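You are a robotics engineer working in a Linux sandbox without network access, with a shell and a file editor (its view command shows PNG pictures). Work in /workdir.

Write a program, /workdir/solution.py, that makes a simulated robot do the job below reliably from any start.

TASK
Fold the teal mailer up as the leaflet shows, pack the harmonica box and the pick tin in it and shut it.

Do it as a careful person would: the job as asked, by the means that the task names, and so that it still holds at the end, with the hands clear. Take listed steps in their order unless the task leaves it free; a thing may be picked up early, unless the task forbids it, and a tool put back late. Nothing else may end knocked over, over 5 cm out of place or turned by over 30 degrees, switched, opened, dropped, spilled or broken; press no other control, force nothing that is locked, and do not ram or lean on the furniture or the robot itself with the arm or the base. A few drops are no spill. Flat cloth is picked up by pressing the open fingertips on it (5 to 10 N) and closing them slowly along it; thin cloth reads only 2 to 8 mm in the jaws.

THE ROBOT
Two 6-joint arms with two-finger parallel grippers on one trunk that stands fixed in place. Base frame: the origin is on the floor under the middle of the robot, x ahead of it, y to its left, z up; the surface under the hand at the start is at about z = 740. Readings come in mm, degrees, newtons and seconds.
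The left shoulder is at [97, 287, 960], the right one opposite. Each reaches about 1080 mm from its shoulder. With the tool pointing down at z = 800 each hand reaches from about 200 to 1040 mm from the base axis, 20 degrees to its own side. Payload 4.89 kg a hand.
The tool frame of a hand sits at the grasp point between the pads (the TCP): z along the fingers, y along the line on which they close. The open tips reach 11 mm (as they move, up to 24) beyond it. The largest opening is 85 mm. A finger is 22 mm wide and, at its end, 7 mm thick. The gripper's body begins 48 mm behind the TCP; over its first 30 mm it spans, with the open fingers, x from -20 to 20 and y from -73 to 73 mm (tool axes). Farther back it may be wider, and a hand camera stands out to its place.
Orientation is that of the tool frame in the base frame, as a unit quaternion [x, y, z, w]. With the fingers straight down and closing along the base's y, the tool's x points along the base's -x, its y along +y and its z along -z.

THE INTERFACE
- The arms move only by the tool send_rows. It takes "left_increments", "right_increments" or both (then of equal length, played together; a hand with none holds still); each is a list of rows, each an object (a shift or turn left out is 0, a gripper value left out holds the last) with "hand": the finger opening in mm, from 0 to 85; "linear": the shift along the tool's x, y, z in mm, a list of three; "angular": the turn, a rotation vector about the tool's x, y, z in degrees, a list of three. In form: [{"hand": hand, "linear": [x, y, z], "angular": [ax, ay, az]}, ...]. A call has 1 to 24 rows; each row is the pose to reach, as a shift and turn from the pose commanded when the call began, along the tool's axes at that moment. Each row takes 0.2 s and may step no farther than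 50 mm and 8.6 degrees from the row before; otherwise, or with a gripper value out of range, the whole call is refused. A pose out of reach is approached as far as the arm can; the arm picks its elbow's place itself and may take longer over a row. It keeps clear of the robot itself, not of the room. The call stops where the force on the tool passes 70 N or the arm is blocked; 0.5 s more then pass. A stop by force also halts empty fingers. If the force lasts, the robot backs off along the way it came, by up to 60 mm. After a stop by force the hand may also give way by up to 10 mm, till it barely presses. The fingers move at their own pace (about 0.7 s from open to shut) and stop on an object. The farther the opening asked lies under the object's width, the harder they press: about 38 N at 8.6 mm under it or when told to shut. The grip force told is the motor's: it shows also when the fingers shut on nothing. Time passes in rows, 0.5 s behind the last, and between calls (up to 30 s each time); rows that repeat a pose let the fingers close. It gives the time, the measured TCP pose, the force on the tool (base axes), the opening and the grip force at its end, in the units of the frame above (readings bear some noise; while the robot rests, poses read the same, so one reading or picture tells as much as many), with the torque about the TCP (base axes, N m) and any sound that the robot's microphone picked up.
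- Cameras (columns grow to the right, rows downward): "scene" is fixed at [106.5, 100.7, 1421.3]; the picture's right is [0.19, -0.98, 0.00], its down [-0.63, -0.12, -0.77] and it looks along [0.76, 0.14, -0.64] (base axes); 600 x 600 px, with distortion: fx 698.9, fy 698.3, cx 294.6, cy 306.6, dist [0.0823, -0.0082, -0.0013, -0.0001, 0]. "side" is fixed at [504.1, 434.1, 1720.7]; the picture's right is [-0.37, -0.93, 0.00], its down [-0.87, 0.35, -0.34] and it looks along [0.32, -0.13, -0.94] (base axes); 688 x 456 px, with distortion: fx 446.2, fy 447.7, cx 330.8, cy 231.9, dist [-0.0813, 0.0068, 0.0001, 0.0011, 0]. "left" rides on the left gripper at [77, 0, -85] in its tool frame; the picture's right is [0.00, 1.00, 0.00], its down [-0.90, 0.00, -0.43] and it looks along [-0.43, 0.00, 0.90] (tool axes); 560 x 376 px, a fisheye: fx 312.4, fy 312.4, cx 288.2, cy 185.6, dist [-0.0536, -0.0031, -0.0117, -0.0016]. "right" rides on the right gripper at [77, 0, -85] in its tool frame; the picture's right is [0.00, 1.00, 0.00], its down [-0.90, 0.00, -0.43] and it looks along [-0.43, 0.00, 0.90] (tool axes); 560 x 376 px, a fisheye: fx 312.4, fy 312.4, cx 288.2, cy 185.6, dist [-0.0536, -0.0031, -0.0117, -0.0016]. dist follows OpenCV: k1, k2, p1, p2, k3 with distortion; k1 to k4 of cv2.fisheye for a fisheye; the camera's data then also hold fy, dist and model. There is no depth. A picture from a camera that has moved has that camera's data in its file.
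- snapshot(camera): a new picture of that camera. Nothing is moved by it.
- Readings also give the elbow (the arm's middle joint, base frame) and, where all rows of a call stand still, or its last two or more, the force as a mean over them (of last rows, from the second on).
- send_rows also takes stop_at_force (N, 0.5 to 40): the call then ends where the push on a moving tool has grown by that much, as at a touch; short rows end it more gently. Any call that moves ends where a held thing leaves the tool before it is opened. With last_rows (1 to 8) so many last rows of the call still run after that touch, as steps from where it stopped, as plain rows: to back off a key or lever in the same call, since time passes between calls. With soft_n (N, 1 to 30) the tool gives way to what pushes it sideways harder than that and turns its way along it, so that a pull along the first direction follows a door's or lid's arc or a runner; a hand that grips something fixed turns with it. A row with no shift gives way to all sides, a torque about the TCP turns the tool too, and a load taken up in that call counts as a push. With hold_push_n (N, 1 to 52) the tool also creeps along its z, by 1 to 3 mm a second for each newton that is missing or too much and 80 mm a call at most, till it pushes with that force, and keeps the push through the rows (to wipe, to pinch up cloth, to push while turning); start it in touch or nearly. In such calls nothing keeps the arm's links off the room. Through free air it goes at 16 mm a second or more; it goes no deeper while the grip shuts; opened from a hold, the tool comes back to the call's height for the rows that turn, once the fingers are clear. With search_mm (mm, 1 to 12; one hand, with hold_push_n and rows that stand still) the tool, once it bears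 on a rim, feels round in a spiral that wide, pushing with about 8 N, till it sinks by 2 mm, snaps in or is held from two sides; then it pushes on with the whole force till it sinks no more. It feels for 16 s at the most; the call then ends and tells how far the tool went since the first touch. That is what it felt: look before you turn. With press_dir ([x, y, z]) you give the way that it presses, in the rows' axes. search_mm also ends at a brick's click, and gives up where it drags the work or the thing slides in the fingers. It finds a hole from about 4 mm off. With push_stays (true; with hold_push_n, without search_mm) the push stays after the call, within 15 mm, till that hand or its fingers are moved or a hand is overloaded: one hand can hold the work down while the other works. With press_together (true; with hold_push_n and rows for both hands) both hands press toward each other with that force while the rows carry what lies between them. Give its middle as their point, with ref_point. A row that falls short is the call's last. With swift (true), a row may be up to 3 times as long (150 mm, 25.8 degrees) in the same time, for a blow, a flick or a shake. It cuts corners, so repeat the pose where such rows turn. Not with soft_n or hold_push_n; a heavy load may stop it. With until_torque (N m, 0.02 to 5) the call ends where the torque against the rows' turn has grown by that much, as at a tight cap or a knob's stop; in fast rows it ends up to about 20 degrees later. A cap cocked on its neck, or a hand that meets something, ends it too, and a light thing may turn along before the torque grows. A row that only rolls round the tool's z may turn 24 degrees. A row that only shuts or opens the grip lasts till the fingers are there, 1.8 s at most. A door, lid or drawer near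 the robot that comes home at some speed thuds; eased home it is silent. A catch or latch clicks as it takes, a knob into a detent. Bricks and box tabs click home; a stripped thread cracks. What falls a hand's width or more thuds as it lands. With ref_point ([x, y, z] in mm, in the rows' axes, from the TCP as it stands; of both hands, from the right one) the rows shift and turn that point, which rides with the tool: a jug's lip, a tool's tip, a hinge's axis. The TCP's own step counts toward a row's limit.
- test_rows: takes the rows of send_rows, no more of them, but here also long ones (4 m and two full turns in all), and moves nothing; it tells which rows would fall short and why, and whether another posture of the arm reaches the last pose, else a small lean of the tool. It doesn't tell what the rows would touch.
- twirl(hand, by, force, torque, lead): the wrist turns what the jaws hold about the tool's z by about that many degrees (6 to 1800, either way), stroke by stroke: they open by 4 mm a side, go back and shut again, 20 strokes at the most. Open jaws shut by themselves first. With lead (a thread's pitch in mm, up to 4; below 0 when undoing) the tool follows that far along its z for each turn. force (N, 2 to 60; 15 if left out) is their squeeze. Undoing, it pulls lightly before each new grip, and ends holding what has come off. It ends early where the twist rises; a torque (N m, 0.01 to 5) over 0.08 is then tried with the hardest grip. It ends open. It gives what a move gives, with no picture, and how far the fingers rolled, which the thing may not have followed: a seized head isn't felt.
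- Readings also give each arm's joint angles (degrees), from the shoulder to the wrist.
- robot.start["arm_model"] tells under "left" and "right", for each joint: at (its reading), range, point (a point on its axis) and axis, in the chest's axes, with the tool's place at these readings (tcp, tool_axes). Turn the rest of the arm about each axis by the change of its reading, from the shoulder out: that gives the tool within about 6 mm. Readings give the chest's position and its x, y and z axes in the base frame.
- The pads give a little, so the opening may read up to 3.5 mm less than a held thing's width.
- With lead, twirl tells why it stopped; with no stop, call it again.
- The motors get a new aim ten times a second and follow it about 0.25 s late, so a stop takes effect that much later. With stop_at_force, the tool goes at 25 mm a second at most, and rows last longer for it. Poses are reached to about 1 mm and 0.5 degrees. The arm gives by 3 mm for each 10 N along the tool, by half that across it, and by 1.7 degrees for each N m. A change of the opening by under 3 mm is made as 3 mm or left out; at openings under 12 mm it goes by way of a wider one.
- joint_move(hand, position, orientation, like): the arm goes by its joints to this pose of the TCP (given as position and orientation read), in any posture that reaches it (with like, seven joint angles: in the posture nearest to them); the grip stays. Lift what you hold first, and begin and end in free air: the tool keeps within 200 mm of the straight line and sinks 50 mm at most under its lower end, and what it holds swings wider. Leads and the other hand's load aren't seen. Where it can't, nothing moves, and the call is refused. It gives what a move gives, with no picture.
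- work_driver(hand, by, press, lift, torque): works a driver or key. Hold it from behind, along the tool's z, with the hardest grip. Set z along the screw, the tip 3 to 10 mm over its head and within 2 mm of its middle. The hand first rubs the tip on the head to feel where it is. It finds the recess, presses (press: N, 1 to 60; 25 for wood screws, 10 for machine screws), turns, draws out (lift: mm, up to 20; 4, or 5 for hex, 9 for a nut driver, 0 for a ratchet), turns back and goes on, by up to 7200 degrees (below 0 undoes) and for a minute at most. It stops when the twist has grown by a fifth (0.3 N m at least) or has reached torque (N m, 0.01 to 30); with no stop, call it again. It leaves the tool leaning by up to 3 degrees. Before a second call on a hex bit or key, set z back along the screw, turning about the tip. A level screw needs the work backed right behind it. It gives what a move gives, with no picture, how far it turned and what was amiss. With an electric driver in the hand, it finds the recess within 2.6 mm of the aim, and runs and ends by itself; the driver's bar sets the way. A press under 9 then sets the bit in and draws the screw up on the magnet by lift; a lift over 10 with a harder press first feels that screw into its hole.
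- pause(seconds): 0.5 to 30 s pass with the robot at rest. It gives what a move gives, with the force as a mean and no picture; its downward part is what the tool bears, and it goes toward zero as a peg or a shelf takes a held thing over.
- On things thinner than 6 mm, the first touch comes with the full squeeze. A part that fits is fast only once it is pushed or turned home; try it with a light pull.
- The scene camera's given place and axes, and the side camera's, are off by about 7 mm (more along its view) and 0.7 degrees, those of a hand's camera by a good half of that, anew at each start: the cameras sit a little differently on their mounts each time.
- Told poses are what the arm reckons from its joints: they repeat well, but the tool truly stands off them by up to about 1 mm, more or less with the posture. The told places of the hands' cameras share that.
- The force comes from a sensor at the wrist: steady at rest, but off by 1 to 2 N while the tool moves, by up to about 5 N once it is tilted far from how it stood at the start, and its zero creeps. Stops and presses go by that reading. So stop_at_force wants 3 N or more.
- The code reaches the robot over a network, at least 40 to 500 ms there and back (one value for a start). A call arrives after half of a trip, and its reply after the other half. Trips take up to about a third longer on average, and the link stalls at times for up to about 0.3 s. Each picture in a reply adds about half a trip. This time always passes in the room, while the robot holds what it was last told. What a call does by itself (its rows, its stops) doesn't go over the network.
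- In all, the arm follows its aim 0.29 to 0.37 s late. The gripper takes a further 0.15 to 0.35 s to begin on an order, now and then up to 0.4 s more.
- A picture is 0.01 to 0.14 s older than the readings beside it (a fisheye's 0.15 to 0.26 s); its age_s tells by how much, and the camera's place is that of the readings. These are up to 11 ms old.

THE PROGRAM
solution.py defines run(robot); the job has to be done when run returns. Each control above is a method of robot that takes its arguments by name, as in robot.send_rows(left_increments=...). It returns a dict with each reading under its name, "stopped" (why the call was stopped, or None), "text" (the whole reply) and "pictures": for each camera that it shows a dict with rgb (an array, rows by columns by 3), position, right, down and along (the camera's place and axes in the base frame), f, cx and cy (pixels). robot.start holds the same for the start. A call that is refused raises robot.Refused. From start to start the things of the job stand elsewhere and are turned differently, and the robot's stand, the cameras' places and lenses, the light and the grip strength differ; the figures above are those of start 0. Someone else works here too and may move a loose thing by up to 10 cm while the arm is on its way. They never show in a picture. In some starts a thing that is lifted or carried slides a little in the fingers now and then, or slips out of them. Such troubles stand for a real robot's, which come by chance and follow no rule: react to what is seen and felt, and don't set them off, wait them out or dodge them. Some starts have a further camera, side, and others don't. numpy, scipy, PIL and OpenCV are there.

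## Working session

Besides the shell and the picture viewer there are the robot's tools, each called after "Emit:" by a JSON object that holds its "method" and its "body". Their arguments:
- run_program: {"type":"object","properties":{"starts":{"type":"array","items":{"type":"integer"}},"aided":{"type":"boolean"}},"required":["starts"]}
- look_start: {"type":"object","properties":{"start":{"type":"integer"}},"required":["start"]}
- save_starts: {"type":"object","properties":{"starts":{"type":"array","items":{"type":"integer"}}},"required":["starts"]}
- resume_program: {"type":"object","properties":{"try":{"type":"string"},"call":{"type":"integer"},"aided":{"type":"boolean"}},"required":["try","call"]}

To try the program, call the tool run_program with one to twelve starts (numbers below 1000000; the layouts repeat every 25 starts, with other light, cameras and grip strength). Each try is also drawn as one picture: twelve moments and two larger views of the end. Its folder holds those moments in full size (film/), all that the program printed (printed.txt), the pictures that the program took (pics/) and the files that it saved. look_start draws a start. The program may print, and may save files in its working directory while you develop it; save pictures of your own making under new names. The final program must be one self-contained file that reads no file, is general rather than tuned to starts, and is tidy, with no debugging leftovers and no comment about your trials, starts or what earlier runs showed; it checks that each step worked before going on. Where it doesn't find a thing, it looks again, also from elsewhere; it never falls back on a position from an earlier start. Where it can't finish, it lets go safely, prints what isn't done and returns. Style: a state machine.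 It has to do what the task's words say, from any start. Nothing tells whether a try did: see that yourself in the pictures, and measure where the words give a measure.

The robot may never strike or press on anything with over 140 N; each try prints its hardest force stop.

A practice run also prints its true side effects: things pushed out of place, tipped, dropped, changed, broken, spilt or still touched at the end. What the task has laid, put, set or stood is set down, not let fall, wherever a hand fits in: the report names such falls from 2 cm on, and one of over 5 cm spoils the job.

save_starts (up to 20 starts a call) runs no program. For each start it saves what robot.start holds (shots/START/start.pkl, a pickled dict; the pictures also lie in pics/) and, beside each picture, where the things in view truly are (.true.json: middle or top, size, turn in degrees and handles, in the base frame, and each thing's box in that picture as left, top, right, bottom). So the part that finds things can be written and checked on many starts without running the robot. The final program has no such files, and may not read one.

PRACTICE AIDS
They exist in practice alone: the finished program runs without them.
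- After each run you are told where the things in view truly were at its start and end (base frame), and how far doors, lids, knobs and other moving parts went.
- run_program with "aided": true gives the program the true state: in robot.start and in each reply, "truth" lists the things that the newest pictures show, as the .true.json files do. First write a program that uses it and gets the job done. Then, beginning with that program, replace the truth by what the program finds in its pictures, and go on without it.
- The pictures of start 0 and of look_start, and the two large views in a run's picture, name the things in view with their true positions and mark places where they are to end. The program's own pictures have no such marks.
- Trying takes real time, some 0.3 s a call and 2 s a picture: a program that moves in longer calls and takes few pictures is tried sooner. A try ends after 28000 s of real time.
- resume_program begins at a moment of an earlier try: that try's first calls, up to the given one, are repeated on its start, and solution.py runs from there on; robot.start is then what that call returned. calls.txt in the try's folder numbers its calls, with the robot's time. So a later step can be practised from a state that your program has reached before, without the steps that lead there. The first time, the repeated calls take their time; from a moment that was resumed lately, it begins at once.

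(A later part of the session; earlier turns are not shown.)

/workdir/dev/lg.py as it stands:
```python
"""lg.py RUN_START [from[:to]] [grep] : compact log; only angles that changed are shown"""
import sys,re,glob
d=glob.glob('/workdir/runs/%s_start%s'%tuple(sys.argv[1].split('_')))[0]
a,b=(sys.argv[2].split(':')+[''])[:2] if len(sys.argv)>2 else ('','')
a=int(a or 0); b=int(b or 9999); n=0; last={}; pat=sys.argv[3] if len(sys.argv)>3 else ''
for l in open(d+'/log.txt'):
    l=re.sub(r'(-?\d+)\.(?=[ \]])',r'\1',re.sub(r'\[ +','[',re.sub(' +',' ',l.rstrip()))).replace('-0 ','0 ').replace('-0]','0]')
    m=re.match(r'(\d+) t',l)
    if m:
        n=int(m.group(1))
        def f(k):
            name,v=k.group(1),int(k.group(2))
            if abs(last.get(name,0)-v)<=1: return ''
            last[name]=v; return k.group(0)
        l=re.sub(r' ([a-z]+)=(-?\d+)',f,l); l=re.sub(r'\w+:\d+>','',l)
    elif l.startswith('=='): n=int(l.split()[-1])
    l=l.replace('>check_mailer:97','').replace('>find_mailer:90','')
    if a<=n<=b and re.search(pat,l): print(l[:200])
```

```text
truly, parts that move: teal mailer right inner wall turns from 90 (shut) to 0 (open) degrees: -0 at the start, -0 to 108.6 on the way, 85.3 at the end; teal mailer right wall top turns from 90 (shut) to 0 (open) degrees: -0 at the start, -0 to 98.5 on the way, 94 at the end; teal mailer right front ear turns from 90 (shut) to 0 (open) degrees: -0 at the start, -0 to 89.9 on the way, 89.4 at the end; teal mailer right lid wing turns from 90 (shut) to 0 (open) degrees: 0 at the start, -1.5 to 172 on the way, 101 at the end; teal mailer back wall turns from 90 (shut) to 0 (open) degrees: -0 at the start, -0.1 to 91.3 on the way, 91.2 at the end; teal mailer right back ear turns from 90 (shut) to 0 (open) degrees: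 0 at the start, 0 to 89.8 on the way, 89.4 at the end; teal mailer left back ear turns from 90 (shut) to 0 (open) degrees: 0 at the start, 0 to 89.8 on the way, 89.4 at the end; teal mailer lid turns from 90 (shut) to 0 (open) degrees: -0 at the start, -25.2 to 91.5 on the way, 91.5 at the end
park tin: the right hand's grip reads 34.3 mm
The mailer is packed and shut.
t=0 f=89 b=91 l=92 t=88 lfe=89 lbe=89 lw=103 lo=90 lt=95 li=84 rfe=89 rbe=89 rw=101 ro=90 rt=94 ri=85

start 321: the program ran to its end; ended at 453 s after 245 calls; force stops 0; side effects: none; picture: runs/041_start321/film.png
truly, at the start (base frame, mm): teal mailer middle [784.0, 333.0, 741.0], turned -107.0 degrees; harmonica box middle [1096.0, 529.0, 750.0], turned -146.0 degrees; teal mailer inside top [788.0, 332.0, 743.0], turned -107.0 degrees; pick tin middle [592.0, 83.0, 748.0], turned -152.0 degrees; yellow patch plug middle [689.0, -103.0, 747.0], turned -43.0 degrees; yellow patch plug middle [717.0, -131.0, 747.0], turned -43.0 degrees; yellow patch lead middle [616.0, -205.0, 743.0]; blue patch plug middle [746.0, -159.0, 747.0], turned -43.0 degrees; teal mailer right inner wall middle [731.0, 160.0, 741.0], turned to -0.0 degrees (shut 90.0, open 0.0); blue patch lead middle [673.0, -261.0, 743.0]; blue patch plug middle [774.0, -188.0, 747.0], turned -43.0 degrees; teal mailer right wall top middle [741.0, 192.0, 741.0], turned to -0.0 degrees (shut 90.0, open 0.0); teal mailer left front ear middle [742.0, 450.0, 741.0], turned to -0.0 degrees (shut 90.0, open 0.0); teal mailer front wall middle [712.0, 355.0, 741.0], turned to 0.0 degrees (shut 90.0, open 0.0); teal mailer right front ear middle [684.0, 260.0, 741.0], turned to -0.0 degrees (shut 90.0, open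 0.0); teal mailer right outer wall middle [751.0, 224.0, 741.0], turned to -0.0 degrees (shut 90.0, open 0.0)
truly, at the end (base frame, mm): teal mailer middle [577.0, 93.0, 741.0], turned -97.0 degrees; harmonica box middle [571.0, 96.0, 770.0], turned 83.0 degrees; teal mailer inside top [581.0, 93.0, 743.0], turned -97.0 degrees; pick tin middle [570.0, 94.0, 751.0], turned -97.0 degrees; teal mailer left wall top middle [587.0, 173.0, 802.0], turned to 93.9 degrees (shut 90.0, open 0.0); teal mailer left outer wall middle [588.0, 176.0, 772.0], turned to 89.6 degrees (shut 90.0, open 0.0); teal mailer left lid wing middle [588.0, 159.0, 779.0], turned to 103.2 degrees (shut 90.0, open 0.0); teal mailer left inner wall middle [587.0, 169.0, 772.0], turned to 85.4 degrees (shut 90.0, open 0.0); teal mailer left front ear middle [561.0, 176.0, 771.0], turned to 89.4 degrees (shut 90.0, open 0.0); teal mailer left back ear middle [612.0, 169.0, 770.0], turned to 89.4 degrees (shut 90.0, open 0.0); teal mailer right wall top middle [567.0, 13.0, 803.0], turned to 88.1 degrees (shut 90.0, open 0.0); teal mailer lid middle [578.0, 93.0, 800.0], turned to 91.5 degrees (shut 90.0, open 0.0); teal mailer right lid wing middle [571.0, 26.0, 779.0], turned to 101.0 degrees (shut 90.0, open 0.0); teal mailer tuck flap middle [535.0, 98.0, 771.0], turned to 88.1 degrees (shut 90.0, open 0.0); teal mailer front wall middle [532.0, 99.0, 772.0], turned to 89.2 degrees (shut 90.0, open 0.0); teal mailer back wall middle [622.0, 87.0, 772.0], turned to 91.1 degrees (shut 90.0, open 0.0)
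truly, parts that move: teal mailer right inner wall turns from 90 (shut) to 0 (open) degrees: -0 at the start, -0 to 109.2 on the way, 91.3 at the end; teal mailer right wall top turns from 90 (shut) to 0 (open) degrees: -0 at the start, -0 to 98.5 on the way, 88.1 at the end; teal mailer left front ear turns from 90 (shut) to 0 (open) degrees: -0 at the start, -0 to 89.6 on the way, 89.4 at the end; teal mailer front wall turns from 90 (shut) to 0 (open) degrees: 0 at the start, -0.1 to 90.2 on the way, 89.2 at the end; teal mailer right front ear turns from 90 (shut) to 0 (open) degrees: -0 at the start, -0 to 89.5 on the way, 89.4 at the end; teal mailer right outer wall turns from 90 (shut) to 0 (open) degrees: -0 at the start, -0 to 90 on the way, 89.9 at the end; teal mailer back wall turns from 90 (shut) to 0 (open) degrees: -0 at the start, -0 to 91.3 on the way, 91.1 at the end; teal mailer right back ear turns from 90 (shut) to 0 (open) degrees: 0 at the start, 0 to 89.5 on the way, 89.4 at the end
The mailer is packed and shut.
t=0 f=89 b=91 l=92 t=88 lfe=89 lbe=89 lw=103 lo=90 lt=94 li=85 rfe=89 rbe=89 rw=101 ro=90 rt=88 ri=91
```

```bash
cd /workdir; ls; wc -l src/*.py
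```

```text
dev
pics
runs
shots
solution.py
src
start0
tmp
   86 src/a_geometry.py
  131 src/b_things.py
  249 src/c_vision.py
  190 src/d_arms.py
  131 src/e_poses.py
  652 src/f_job.py
 1439 total
```

```bash
cd /workdir; for s in 305 314 319; do echo == $s; python3 dev/lg.py 041_$s 0:999 "SETBACK" | head -20; done
```

```text
== 305
!! SETBACK the right hand's grip reads 56.3 mm
!! SETBACK the pick tin is not in the mailer
== 314
!! SETBACK the right hand has lost its hold
== 319
!! SETBACK the right hand's grip reads 34.3 mm
```

```bash
cd /workdir; cat src/f_job.py | sed -n 1,330p
```

```text
# ---------------------------------------------------------------- the job
# Places on the table are given in the frame of its near edge: x along it, y into the table.

EDGE_PLACE = planar(-560, 53, 0)
SIDE_PLACE = {1: planar(-525, 125, 33), -1: planar(-475, 128, 35)}
BACK_PLACE = planar(-515, 82, 0)
ITEM_PLACE = {"right": vec(-220, 150, 0), "left": vec(-880, 140, 0)}
HUB = vec(0, 17, CARD)
BACK_UP = 82
ATTEMPTS = 4


class Job:
    """The state machine. Each state does one step, checks it and returns the next state."""

    def __init__(self, robot):
        self.robot, self.arms = robot, Arms(robot)
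        self.mounts = {(camera, k): 0.0 for camera in CAMERAS for k in range(6)}
        self.table = planar(0, 0, TABLE_YAW, TABLE_Z)
        self.mailer = Mailer()
        self.tin = Item("pick tin", "yellow", (61, 39, 17), 4, bright_sides=False)
        self.harmonica = Item("harmonica box", "red", (108, 33, 21), 0.5, bright_sides=True)
        self.side = 1
        self.holder = self.grip = self.load = None
        self.loose = {}
        self.to_do = ["folding the mailer", "packing the pick tin", "packing the harmonica box",
                      "shutting the lid"]

    def run(self):
        state, setbacks = self.survey, Counter()
        while state:
            try:
                state = state()
            except Setback as why:
                print(f"{state.__name__.replace('_', ' ')}: {why}")
                step = (state.__name__, self.side, self.to_do[0])
                setbacks[step] += 1
                again = setbacks[step] < ATTEMPTS
                self.let_go(keep=self.holder if again and isinstance(why, Flaw) else None)
                state = self.fallback(state) if again else None
        print("Not done: " + ", ".join(self.to_do) if self.to_do else "The mailer is packed and shut.")

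    def fallback(self, state):
        """The state from which an interrupted step can be made anew."""
        return {self.crease_back: self.lay_at_edge,
                self.raise_side: self.review_side,
                self.roll_side: self.review_side,
                self.press_tab: self.review_side,
                self.raise_back: self.review_side,
                self.pack_item: self.check_packed,
                self.check_packed: self.fetch_item}.get(state, state)

    @property
    def packing(self):
        """The item to be packed next, the hand for it and the height at which it is to lie."""
        if self.tin.name in self.to_do[0]:
            return self.tin, "right", CARD
        return self.harmonica, "left", CARD + self.tin.height

    def after_packing(self):
        self.to_do.pop(0)
        return self.fetch_item if "packing" in self.to_do[0] else self.shut_lid

    # ---- looking

    @property
    def box(self):
        return self.mailer.pose()

    @property
    def folds(self):
        return self.mailer.state

    def look(self, *cameras):
        """Take pictures, and hide the arms and a held wall's cut edge, which look much like wood."""
        views = []
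        for camera in cameras or CAMERAS:
            picture = self.arms.take(self.robot.snapshot(camera=camera))["pictures"][camera]
            views.append(View(camera, picture, self.mounts))
            hidden = [link for hand in HANDS if hand != camera for link in self.arms.links(hand)]
            for points in hidden + ([apply(self.arms.pose(camera), JAWS)] if camera == self.holder else []):
                views[-1].hide(points)
        return views

    def hover(self, points, heading=0.0):
        """Bring open hands to rest over the points, for a look."""
        goals = {hand: tips_at(within_reach(hand, point, 780), pointing_down(heading), 85)
                 for hand, point in points.items()}
        self.arms.travel(goals, dict.fromkeys(goals, 85), then={h: [g] * 2 for h, g in goals.items()})

    def see_mailer(self, views, folds=None):
        """Fit the mailer's place and the given folds to the views; tell whether it fits."""
        believed = dict(self.folds)
        folds = {key if isinstance(key, tuple) else (key,): angles for key, angles in (folds or {}).items()}
        for radius in (0, 140):
            if radius:
                self.folds.update(believed)
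                for reach, turns in ((radius, np.arange(-40, 41, 8)), (30, np.arange(-6, 7, 3))):
                    search(self.mailer, views, (self.box, reach, reach), self.folds["yaw"] + turns,
                           CARD + 0.4 * self.folds["back"], 4)
            for group, angles in folds.items():
                scan(self.mailer, views, group, angles)
            free = [fold for group in folds for fold in group if fold != "floor" or self.folds[fold]]
            count, _ = refine(self.mailer, views, {**PLACE_SPREAD, **dict.fromkeys(free, 8.0)})
            if count > (20 if self.holder else 40) and agreement(self.mailer, views) > 0.9:
                return True
        self.folds.update(believed)
        return False

    def find_mailer(self, folds=None):
        """Look at the free mailer from both sides, and from other places if need be."""
        tipping = {"floor": (0, self.folds["back"])} if 20 < self.folds["back"] < 60 else {}
        folds = {**tipping, **self.loose, **(folds or {})}
        for ahead, heading, height in ((30, 0, 0), (-40, -30, 60), (90, 25, 60)):
            middle = apply(self.box, (0, 25, CLEAR_HEIGHT + 15 + height)) + X * ahead
            self.hover({"left": middle + 150 * Y, "right": middle - 180 * Y}, heading)
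            if self.see_mailer(self.look(), folds):
                return
        raise Setback("the mailer is not seen as it should be")

    def check_mailer(self, folds=None, least_slide=3.0):
        """Look at the mailer from where the hands are, and follow any slide in the fingers."""
        believed = self.box
        if not self.see_mailer(self.look(), folds):
            raise Setback("the mailer is not as expected")
        if self.holder:
            # The pinch places the mailer better than the pictures do, except along the wall.
            off = inverse(believed) @ self.box
            if abs(off[1, 3]) > 8 or abs(yaw_of(off)) > 4:
                raise Setback("the mailer has shifted in the fingers")
            slide = off[0, 3] if abs(off[0, 3]) > least_slide else 0.0
            self.mailer.put(believed @ shift(slide, 0, 0))
            self.grip = shift(-slide, 0, 0) @ self.grip

    def see_item(self, item, views, area):
        """Search the area for the item, view by view; tell whether one bears the find out."""
        believed, top = dict(item.state), item.state.get("z", 0.0) + item.height
        level = planar(area[0][0, 3], area[0][1, 3], yaw_of(area[0]), TABLE_Z)
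        for view in views:
            search(item, [view], (level, *area[1:]), range(0, 180, 15), top, 4)
            search(item, [view], (planar(item.state["x"], item.state["y"], 0, TABLE_Z), 20, 20),
                   range(0, 180, 6), top, 2)
            refine(item, [view], PLACE_SPREAD, (5, 3, 3))
            if agreement(item, [view]) > 0.8:
                return True
            item.state = dict(believed)
        return False

    def find_item(self, item, hand):
        """Search the near part of the table, from several places if need be."""
        item.state["z"] = 0.0
        for along in (None, -300, -480) if hand == "right" else (None, -1050, -800, -600):
            if along:
                self.hover({hand: apply(self.table, (along, 120, 320))})
            if self.see_item(item, self.look(hand, "scene"), (self.table @ shift(-730, 160, 0), 560, 165)):
                return
        raise Setback(f"the {item.name} is not found")

    # ---- handling

    def move(self, paths, grip=None, speed=45.0):
        """Move along paths that are given in the mailer's frame."""
        self.arms.move({hand: [self.box @ pose for pose in path] for hand, path in paths.items()},
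                       grip, speed)

    def reach(self, paths, grip=None, height=CLEAR_HEIGHT):
        """As move, but come to the first poses from above."""
        paths = {hand: [self.box @ pose for pose in path] for hand, path in paths.items()}
        self.arms.travel({hand: path[0] for hand, path in paths.items()}, grip, height,
                         {hand: path[1:] for hand, path in paths.items()})

    def held(self, front):
        """The holding hand's pose, in the mailer's frame, with the front wall at this angle."""
        return crease("front", front) @ self.grip

    def front_frame(self):
        return crease("back", -self.folds["floor"]) @ crease("front", self.folds["front"])

    def pinch_front(self, hand):
        self.arms.grasp(hand, 0, 1.5, 6)
        self.holder = hand
        self.grip = inverse(self.box @ self.front_frame()) @ self.arms.aim[hand]

    def hold_at(self, side, place):
        """Have this side's hand hold the front wall upright, with the mailer at the place."""
        hand = SIDE_NAME[side]
        if self.holder != hand:
            self.find_mailer()
            pinch = self.front_frame() @ front_pinch(side)
            self.reach({hand: [backed(pinch, 70), pinch, pinch]}, {hand: 36})
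            self.pinch_front(hand)
        start, goal = self.box, self.table @ place
        floor, front = self.folds["floor"], self.folds["front"]
        path = [start @ crease("back", (part - 1) * floor) @ self.held(front + part * (90 - front))
                for part in steps(0, 1, 7 / max(7, floor, 90 - front))]
        if len(path) > 1 or distance(start, goal) > 15 or abs(wrap(yaw_of(goal) - yaw_of(start))) > 4:
            path += [blend(start, goal, part) @ self.held(90) for part in steps(0, 1, 0.12) + [1, 1]]
            self.folds.update(floor=0.0, front=90.0)
            try:
                self.arms.move({hand: path}, speed=25)
            finally:
                self.mailer.put(self.arms.aim[hand] @ inverse(self.held(90)))
            self.check_mailer({"back": range(25, 95, 8)})

    def let_go(self, keep):
        """Set down what is carried, open the fingers and draw the hands away, but for one to keep."""
        arms, hands = self.arms, [hand for hand in HANDS if hand != keep]
        for hand in hands:
            try:
                if self.load is not None and hand in arms.holds:
                    far = distance(arms.aim[hand], self.load) > 40
                    arms.travel({hand: raised(self.load, 12)}, height=CLEAR_HEIGHT if far else 0)
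                    arms.lower(hand, 18)
                if arms.opening(hand) > 1.5:
                    arms.set_fingers(hand, min(85, arms.opening(hand) + 20))
            except Setback as why:
                print(f"letting go: {why}")
        self.holder, self.load = keep, None
        for hand in hands:
            try:
                away = backed(arms.aim[hand], 80 if arms.aim[hand][2, 3] < TABLE_Z + CLEAR_HEIGHT else 0)
                arms.move({hand: [away, raised(away, max(0, TABLE_Z + CLEAR_HEIGHT - away[2, 3]))]}, speed=30)
            except Setback as why:
                print(f"drawing back: {why}")

    def approach(self, item, hand, pose_over):
        """Come over the item until a look from there finds it where the hand is aimed."""
        for _ in range(5):
            aimed, pose = item.pose(), backed(pose_over(), 95)
            self.arms.travel({hand: pose}, {hand: 85}, then={hand: [pose] * 2},
                             height=CLEAR_HEIGHT if distance(self.arms.aim[hand], pose) > 130 else 0)
            if not self.see_item(item, self.look(hand), (aimed, 50, 50)):
                self.find_item(item, hand)
            elif distance(aimed, item.pose()) < 15:
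                return
        raise Setback(f"the {item.name} does not stay in place")

    def pick(self, item, hand, lengthwise):
        """Take the item from the table, with the jaws across its length or its width."""
        width = item.length if lengthwise else item.width

        def grasp_pose():
            heading = wrap(item.state["yaw"] + (90 if lengthwise else 0) + 10, 180) - 10
            return tips_at(apply(item.pose(), (0, 0, item.height - 11.5)), pointing_down(heading), width)

        self.approach(item, hand, grasp_pose)
        pose = grasp_pose()
        self.arms.move({hand: [raised(pose, 45), raised(pose, 22)]}, {hand: min(85, width + 26)}, speed=22)
        if self.arms.lower(hand, 22) > 2:
            raise Setback("the fingers have come down on something")
        self.arms.grasp(hand, width - 4.5, width - 2.5, width + 4)
        self.load = pose
        return width

    def drag(self, presses, motions, depth):
        """Press fingertips on something and lead it over the table through the motions."""
        self.arms.travel({hand: raised(pose, 35) for hand, pose in presses.items()},
                         dict.fromkeys(presses, 0), height=100)
        down = {hand: raised(pose, -depth) for hand, pose in presses.items()}
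        paths = {}
        for hand, pose in down.items():
            tip = apply(pose, (0, 0, tip_reach(0)))
            path = [shift(*(apply(motion, tip) - tip)) @ pose for motion in motions]
            paths[hand] = [raised(presses[hand], 4), pose, pose] + path + [path[-1], raised(path[-1], 25)]
        self.arms.move(paths, speed=18)

    # ---- states

    def survey(self):
        """Find the blank and the table's edge, and measure on the blank how the cameras sit."""
        self.mounts.update(dict.fromkeys(self.mounts, 0.0))
        area = (planar(750, 280, TABLE_YAW, TABLE_Z), 500, 240)
        for ahead in (None, 550, 720):
            if ahead:
                self.hover({"left": vec(ahead, 520, TABLE_Z + 340),
                            "right": vec(ahead - 100, -50, TABLE_Z + 340)})
            views = self.look()
            self.mailer.put(area[0])
            search(self.mailer, views, area, range(0, 360, 8), CARD, 6)
            refine(self.mailer, views, PLACE_SPREAD, (16, 10, 6, 3), CAMERAS)
            if agreement(self.mailer, views) > 0.85:
                break
        else:
            raise Setback("the blank is not found")
        middle = apply(self.box, (0, 45, 0))
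        for left_heading, right_heading, height in ((50, 20, 230), (-70, 90, 310)):
            goals = {"left": tips_at(within_reach("left", middle + Z * height, 760),
                                     pointing_down(left_heading), 85),
                     "right": tips_at(within_reach("right", middle + vec(-220, -240, height), 760),
                                      pointing_down(right_heading, 12), 85)}
            self.arms.move({hand: [goal] * 4 for hand, goal in goals.items()})
            views += self.look("left", "right")
        _, doubt = refine(self.mailer, views, PLACE_SPREAD, (12, 8, 5, 3, 3), CAMERAS)
        if min(agreement(self.mailer, [view]) for view in views) < 0.7 or max(doubt["x"], doubt["y"]) > 1:
            raise Setback("the views of the blank do not agree")
        self.table, contrast = find_table_edge(views)
        if contrast < 0.25:
            raise Setback("the table's edge is not clear")
        return self.park_tin

    def park_tin(self):
        """Set the tin aside, off the stretch of the table's edge that the folding needs."""
        self.find_item(self.tin, "right")
        width = self.pick(self.tin, "right", lengthwise=False)
        place = apply(self.table, ITEM_PLACE["right"])
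        pose = tips_at(place + Z * (self.tin.height - 11.5), pointing_down(70), width)
        self.arms.move({"right": [raised(self.load, 18), raised(pose, 18), raised(pose, 4), pose, pose]})
        self.arms.set_fingers("right", width + 20)
        self.load = None
        self.tin.put(planar(*place[:2], 70))
        self.arms.move({"right": [raised(pose, 95)] * 3})
        if not self.see_item(self.tin, self.look("right"), (self.tin.pose(), 100, 100)):
            raise Setback("the pick tin is not where it was set down")
        return self.lay_at_edge

    def lay_at_edge(self):
        """Turn and slide the blank until its front wall juts out over the table's edge."""
        for _ in range(10):
            self.find_mailer()
            place = inverse(self.table) @ self.box
            turn, off = -yaw_of(place), EDGE_PLACE[:3, 3] - place[:3, 3]
            if abs(turn) < 6 and abs(off[0]) < 35 and abs(off[1]) < 10:
                return self.crease_back
            hub = apply(self.box, HUB)
            goal = apply(self.table @ EDGE_PLACE, HUB + Y * (15 if abs(turn) > 35 else 0))
            if abs(turn) < 5 or np.linalg.norm(goal - hub) > 110:
                press = tips_at(hub, pointing_down(0))
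                self.drag({"left": press}, [shift(*(1.1 * (goal - hub)))], 9)
                self.mailer.put(shift(*(goal - hub)) @ self.box)
                continue
```

```bash
cd /workdir; cat src/f_job.py | sed -n 330,660p
```

```text
                continue
            turn = float(np.clip(1.15 * turn, -55, 55))
            across = rotation(Z * (yaw_of(self.table) + 192 - turn / 2)) @ X
            presses = {hand: touching(hub - side * 100 * across, tool_axes(side * 0.3 * across - Z, -X), -Z)
                       for side, hand in SIDE_NAME.items()}
            self.drag(presses, [shift(*(part * (goal - hub))) @ about(hub, Z, part * turn)
                                for part in steps(0, 1, 0.15)], 9)
            self.mailer.put(shift(*(goal - hub)) @ about(hub, Z, 0.75 * turn) @ self.box)
        raise Setback("the blank does not come to the table's edge")

    def crease_back(self):
        """Pinch the front wall, pin the back wall and swing the floor up against it."""
        pinch, seen = self.front_frame() @ front_pinch(-1), self.box
        flat = self.folds["back"] < 25

        def anchor(*heights):
            return {"right": [back_anchor(height) for height in heights]} if flat else {}

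        def swing(start, end):
            return [crease("back", -angle) @ self.grip for angle in steps(start, end, 6.5)]

        way_in = [raised(crease("front", 45) @ backed(pinch, 30), 150), raised(backed(pinch, 60), 40)]
        self.move({"left": way_in + [backed(pinch, 55)] * 2, **anchor(170, 110)}, {"left": 30})
        self.check_mailer()
        if distance(seen, self.box) > 6:
            raise Setback("the blank has moved")
        self.move({"left": [pinch] * 2, **anchor(25)}, {"right": 0}, speed=30)
        self.pinch_front("left")
        self.loose["back"] = range(0, 60, 8)
        if flat:
            self.move(anchor(3, -6, -6), speed=15)
            self.move({"left": swing(0, 102) + swing(102, 102) + swing(102, 58)})
            away = back_anchor(0)
            self.move({"right": [backed(away, 15), shift(130, 0, 30) @ away, shift(200, -20, 150) @ away]})
            self.move({"left": swing(58, 0) + swing(0, 0) * 2})
            self.folds.update(back=40.0)
        self.check_mailer({"back": range(0, 60, 8)})
        if self.folds["back"] < 25:
            raise Setback("the back wall has not taken its crease")
        self.loose.update(front=range(0, 95, 10), back=range(25, 95, 8))
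        return self.fold_ears

    def fold_ears(self):
        """Fold the side's two ears far in, since they spring back by half."""
        side, hand = self.side, SIDE_NAME[self.side]
        self.hold_at(-side, SIDE_PLACE[side])
        out, ears = shift(side * 40, 0, 0), {}
        for wall in ("front", "back"):
            tilt = self.folds[wall]
            most = np.interp(tilt, (50, 80), (135, 172))
            path = [ear_push(side, wall, tilt, angle)
                    for angle in [-19] + steps(-19, most, 22) + [most] * 5 + steps(most, 65, 28)]
            if wall == "front":
                self.reach({hand: [backed(path[0], 70), backed(path[0], 25)]}, {hand: 0}, height=150)
            else:
                path = [out @ path[0]] + path
            clear = [shift(side * 70, -30, 10) @ path[-1]] if wall == "front" else [ear_view(side)] * 3
            self.move({hand: path + [out @ path[-1]] + clear})
            self.folds[f"{hand} {wall} ear"] = most / 2
            ears[f"{hand} {wall} ear"] = (0, most / 2)
        self.check_mailer(ears)
        if min(self.folds[ear] for ear in ears) < 20:
            raise Flaw("an ear still sticks out")
        return self.raise_side

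    def raise_side(self):
        """Get a fingertip under the side flap, lifting the mailer for it if need be; stand it up."""
        side, hand = self.side, SIDE_NAME[self.side]
        outer, bend = self.folds[hand + " outer"], self.folds[hand + " top"] + self.folds[hand + " inner"]
        self.loose[hand + " outer"] = range(0, 105, 12)
        if outer > 30:
            path = [side_push(side, angle, 50, 45) for angle in steps(outer - 30, 91, 12)]
            self.reach({hand: [shift(side * 60, 0, 0) @ path[0]] + path + path[-1:]}, {hand: 0})
        else:
            # A front wall that is not locked yet is eased back, so that the floor hangs level.
            lift, sweep = (48, 60) if side > 0 else (90, 90)
            eased = [self.held(angle) for angle in steps(90, lift, 8)]
            push = [side_push(side, *point, np.clip(bend, 0, 40)) for point in SIDE_SWEEP]
            self.move({hand: [side_scoop(side, 232, 70)], self.holder: eased}, {hand: 0})
            lifted = [raised(eased[-1], 42)] * 3 + [raised(self.held(sweep), 15), self.held(sweep)]
            self.move({hand: [side_scoop(side, 232, 2), side_scoop(side, 203, 2)] + push,
                       self.holder: lifted}, speed=30)
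            self.move({self.holder: [self.held(angle) for angle in steps(sweep, 90, 8) + [90, 90]]})
        self.folds.update({f"{hand} {part}": 88.0 for part in ("outer", "front ear", "back ear")})
        self.check_mailer({hand + " outer": range(0, 105, 12)})
        if self.folds[hand + " outer"] < 70:
            raise Flaw("the side wall is not up")
        return self.roll_side

    def roll_side(self):
        """Roll the inner wall over the ears, close to its creases, and squeeze it upright."""
        side, hand = self.side, SIDE_NAME[self.side]
        curled = self.folds[hand + " top"] > 30
        self.loose[FLAP[side]], self.arms.clicked = ROLLED_SHAPES, False
        self.folds.update(zip(FLAP[side], LOCKED))
        self.move({hand: [inner_finger(side, x, z, 0, lean)
                          for x, z, lean in (OVER_CURL if curled else OVER_FLAP) + TOP_CREASE]})
        if curled:
            # A curled flap slips from under opening fingers, so these fetch it from outside.
            self.move({hand: [inner_finger(side, 100, 105, 0, 15), inner_finger(side, 165, 90, 0, 50)]})
        width, points = (34, CURL_ENTRY + INNER_ROLL[2:]) if curled else (46, INNER_ROLL)
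        self.arms.set_fingers(hand, width)
        self.move({hand: [inner_finger(side, x, z, width, lean) for x, z, lean in points]})
        self.move({hand: [inner_finger(side, 67.5, 23, 18)] * 3}, {hand: 18})
        self.move({hand: [inner_finger(side, 75, 27, 10)] * 2}, {hand: 10})
        self.arms.set_fingers(hand, 6)
        if not 7 < self.arms.opening(hand) < 13:
            raise Flaw(f"the doubled wall reads {self.arms.opening(hand):.1f} mm")
        for z in (20, 17, 14, 11):
            self.move({hand: [inner_finger(side, 75, z, 10)]})
            if self.arms.clicked or self.arms.force(hand)[2] > 32:
                break
        self.move({hand: [inner_finger(side, 70, z - 3, 20)] * 6}, {hand: 20})
        self.move({hand: [inner_finger(side, 70, 80, 20), wall_top_press(side, 80, 120)]
                   + [wall_view(side)] * 3})
        self.check_mailer({FLAP[side]: ROLLED_SHAPES})
        if self.folds[hand + " outer"] < 78:
            raise Flaw("the inner wall has sprung out")
        self.folds.update(zip(FLAP[side], LOCKED))
        return self.press_tab

    def press_tab(self):
        """Press on the doubled wall until its tab has clicked into the floor.

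        While the back wall is down, a press on the top's inner edge leaves room for the back ear.
        """
        side, hand = self.side, SIDE_NAME[self.side]
        early = side > 0 and self.folds["back"] < BACK_UP
        if early and self.arms.clicked:
            return self.raise_back
        places = (79,) if early else (83.5, 81)
        self.move({hand: [wall_view(side)] + [wall_top_press(side, places[0], z) for z in (120, 74, 74)]},
                  {hand: 0})
        for depth in (55, 51, 47):
            self.move({hand: [wall_top_press(side, x, z) for x in places
                              for z in (72, depth, depth, depth, 72)]}, speed=12)
            if self.arms.clicked:
                break
        self.move({hand: [wall_top_press(side, 80, 120)] + [wall_view(side)] * 3})
        self.check_mailer({FLAP[side]: ROLLED_SHAPES})
        if self.folds[hand + " outer"] < (65 if self.arms.clicked else 82):
            raise Flaw("the tab has not caught")
        self.folds.update(zip(FLAP[side], LOCKED))
        if early:
            return self.raise_back
        self.loose = {"back": range(25, 95, 8), "front": (45, 70, 90)} if side > 0 else {}
        return self.change_hands if side > 0 else self.fold_tuck

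    def raise_back(self):
        """Push the back wall upright, so that its ear slides into the doubled wall."""
        self.hold_at(-1, BACK_PLACE)
        start = self.folds["back"]
        self.reach({"right": [lid_push(start - 14, 170), lid_push(start - 10)]}, {"right": 0}, height=150)
        self.move({"right": [lid_push(angle) for angle in steps(start - 10, 96, 10) + [96, 96, 85, 72]]
                   + [lid_push(72, 170)] * 3}, speed=28)
        self.folds["back"] = 88.0
        self.check_mailer({"back": range(40, 95, 8), "lid": (0, 25), "tuck": (0,)}, least_slide=10)
        if self.folds["back"] < BACK_UP:
            raise Flaw("the back wall does not stay up")
        return self.press_tab

    def review_side(self):
        """See how far the side has got after a setback."""
        side, hand = self.side, SIDE_NAME[self.side]
        self.hold_at(-side, SIDE_PLACE[side])
        self.reach({hand: [side_scoop(side, 215, 110)] * 3}, {hand: 0})
        self.check_mailer({folds: angles for folds, angles in self.loose.items() if hand in str(folds)})
        outer = self.folds[hand + " outer"]
        if outer > 78 and FLAP[side] in self.loose:
            return self.press_tab
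        return self.raise_side if outer > 30 else self.fold_ears

    def change_hands(self):
        """The right hand takes over the front wall, to free the left one for the other side."""
        if self.holder:
            self.move({"right": [shift(230, -40, 230) @ frame(leaning_in(1, 20), ORIGIN)]})
            self.hold_at(-1, SIDE_PLACE[-1])
            pinch, giver = crease("front", 90) @ front_pinch(1), self.held(90)
            self.move({"right": [backed(pinch, 110), backed(pinch, 50), pinch, pinch]}, {"right": 25})
            self.pinch_front("right")
            self.arms.set_fingers("left", 25)
            self.move({"left": [backed(giver, 70)]})
            self.check_mailer()
        self.side = -1
        return self.fold_ears

    def fold_tuck(self):
        """Crease the tuck flap, not too far, as its spring keeps the lid shut; lean the lid back."""
        self.hold_at(1, SIDE_PLACE[-1])
        self.reach({"left": [wall_top_press(-1, 190, 170)] * 3})
        self.check_mailer({"lid": range(-30, 20, 8), "tuck": range(0, 70, 12)})
        lid, tuck = self.folds["lid"], self.folds["tuck"]
        pinch = tuck_pinch(lid, tuck)
        self.reach({"left": [backed(pinch, 50), pinch, pinch]}, {"left": 40})
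        self.arms.grasp("left", 0, 1.5, 6)
        self.loose = {"lid": range(-40, 20, 8), "tuck": range(0, 90, 12)}
        begin, most, end = vec(lid, tuck), vec(-60, 118), vec(LID_LEAN, 62)
        self.move({"left": [tuck_pinch(*begin + k * (most - begin)) for k in steps(0, 1, 0.1) + [1, 1]]
                   + [tuck_pinch(*most + k * (end - most)) for k in steps(0, 1, 0.2)]})
        self.arms.set_fingers("left", 40)
        self.move({"left": [backed(tuck_pinch(*end), 45)] + [wing_hand(-1, 170, 220, 30, 44, 40)] * 3})
        self.folds.update(lid=LID_LEAN, tuck=60.0)
        self.check_mailer(self.loose)
        if self.folds["tuck"] < 35 or self.folds["lid"] > -12:
            raise Flaw("the tuck flap or the lid has not taken its crease")
        return self.fold_wings

    def roll_wing(self, side):
        """Roll the wing flat against the lid and pinch it there."""
        hand = SIDE_NAME[side]
        self.loose[hand + " wing"] = (0, 35, 70, 100)
        self.move({hand: [wing_hand(side, 160, 115, -28, 44), wing_hand(side, 116, 91, -28, 44)]
                   + [wing_hand(side, x, 91, ahead, 44) for x, ahead in WING_ROLL]}, {hand: 44})
        self.move({hand: [wing_hand(side, 47, 91, 5, 6)] * 4}, {hand: 0})
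        if not 4.8 < self.arms.opening(hand) < 10:
            raise Setback(f"the {hand} wing is not in the pinch")

    def fold_wings(self):
        """Fold both wings flat and keep them so a while, that they stay square to the lid."""
        if self.holder is None:
            self.hold_at(1, SIDE_PLACE[-1])
            self.reach({"left": [wing_hand(-1, 170, 220, 30, 44, 40)]})
        self.roll_wing(-1)
        self.arms.set_fingers("right", 30)
        self.holder = None
        self.move({"right": [backed(self.held(90), 90), wing_hand(1, 170, 190, 50, 44, 45)]}, {"right": 44})
        self.roll_wing(1)
        self.arms.pause(4)
        for width, points in WING_RELEASE:
            self.move({hand: [wing_hand(side, *point, width) for point in points]
                       for side, hand in SIDE_NAME.items()}, dict.fromkeys(HANDS, width))
        self.move({hand: [wing_hand(side, 200, 220, 38, 44, 30)] for side, hand in SIDE_NAME.items()})
        self.folds.update({"left wing": 100.0, "right wing": 100.0})
        self.find_mailer()
        if min(self.folds["left wing"], self.folds["right wing"]) < 80:
            raise Setback("a wing stands too far out")
        self.to_do.pop(0)
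        return self.fetch_item

    def fetch_item(self):
        """Find the item, and slide it nearer if the hand cannot come straight down on it."""
        item, hand, _ = self.packing

        def press():
            out = from_shoulder(hand, item.pose()[:3, 3])
            axes = pointing_down(math.degrees(math.atan2(out[1], out[0])), 36)
            return touching(apply(item.pose(), (0, 0, item.height)) + 4 * unit(out), axes, -Z)

        for _ in range(4):
            self.find_item(item, hand)
            x, y, _ = apply(inverse(self.box), item.pose()[:3, 3])
            if abs(x) < HALF_LENGTH and abs(y) < HALF_WIDTH:
                return self.after_packing()
            if np.linalg.norm(from_shoulder(hand, item.pose()[:3, 3])) < 850:
                return self.pack_item
            self.approach(item, hand, press)
            way = apply(self.table, ITEM_PLACE[hand]) - item.pose()[:3, 3]
            self.drag({hand: press()}, [shift(*way)], 3)
            self.arms.move({hand: [backed(raised(self.arms.aim[hand], 60), 40)] * 3})
        raise Setback(f"the {item.name} stays out of reach")

    def pack_item(self):
        """Carry the item in from its side, ahead of the lid, and set it down."""
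        item, hand, floor = self.packing
        side, other = (1, "left") if hand == "right" else (-1, "right")
        self.hover({other: apply(self.box, (0, 0, CLEAR_HEIGHT + 15)) + vec(30, side * 180, 0)})
        width = self.pick(item, hand, lengthwise=side > 0)
        rest = floor + item.height - 11.5

        def over(*points):
            return {hand: [packing_hand(hand, width, *point) for point in points]}

        self.arms.move({hand: [raised(self.load, 18)] * 2})
        self.check_mailer()
        self.move(over((side * 175, -32, 28, 0), (side * 175, -32, 92, 14), (0, -32, 92, 14),
                       (0, -8, rest + 42, 14), (0, -8, rest + 18, 3), *[(0, -8, rest + 10, 0)] * 2), speed=35)
        self.arms.lower(hand, 10 + floor)
        self.load = None
        self.arms.set_fingers(hand, width + 5)
        self.move(over((0, -8, rest + 16, 0), (0, -8, rest + 42, 14), (0, -20, 150, 14)))
        return self.check_packed

    def check_packed(self):
        """Look down into the mailer for the item."""
        item, hand, floor = self.packing
        self.reach({hand: [packing_hand(hand, 85, 0, -25, CLEAR_HEIGHT, 14)] * 3}, {hand: 85})
        self.check_mailer()
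        item.state["z"] = floor
        if not self.see_item(item, self.look(hand), (self.box, 45, 25)):
            raise Setback(f"the {item.name} is not in the mailer")
        return self.after_packing()

    def shut_lid(self):
        """Swing the lid over, bend the tuck flap in behind the front wall and press it home."""
        self.find_mailer()
        start = self.folds["lid"] - 12
        entry = lid_span(start, 80, -25)
        self.reach({"right": [box_anchor(130), box_anchor(70)], "left": [backed(entry, 70)]},
                   {"right": 56, "left": 80})
        self.move({"right": [box_anchor(54.5)] * 2, "left": [entry]}, speed=25)
        self.move({"left": [lid_span(lid, 80, -30) for lid in steps(start, 42, 10) + [42]]})
        self.move({"left": [lid_span(42, 54, -32)] * 2}, {"left": 54})
        for tuck in (75, 97, 117):
            width, tilt = span_for(41, tuck)
            self.move({"left": [lid_span(41, width, tilt)] * 2}, {"left": width})
        self.move({"left": [lid_span(lid, width, span_for(lid, 117)[1]) for lid in (46, 50, 55, 60, 64, 64)]})
        self.move({"left": [lid_span(65, 52, 20)] * 2}, {"left": 52})
        home = lid_span(95, 52, 0)
        self.move({"left": [lid_span(lid, 52, tilt) for lid, tilt in LID_PRESS]
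                   + [home] * 3 + [raised(home, 40)]})
        self.move({"right": [box_anchor(100), box_anchor(200)],
                   "left": [raised(home, 70)] + [lid_view()] * 4}, dict.fromkeys(HANDS, 85))
        self.folds.update(lid=91.0, tuck=88.0)
        self.loose = {("lid", "tuck"): LID_SHAPES}
        self.check_mailer(self.loose)
        if self.folds["lid"] < 84:
            raise Setback("the lid has sprung open")
        self.to_do.pop(0)
        return None


def run(robot):
    Job(robot).run()
```

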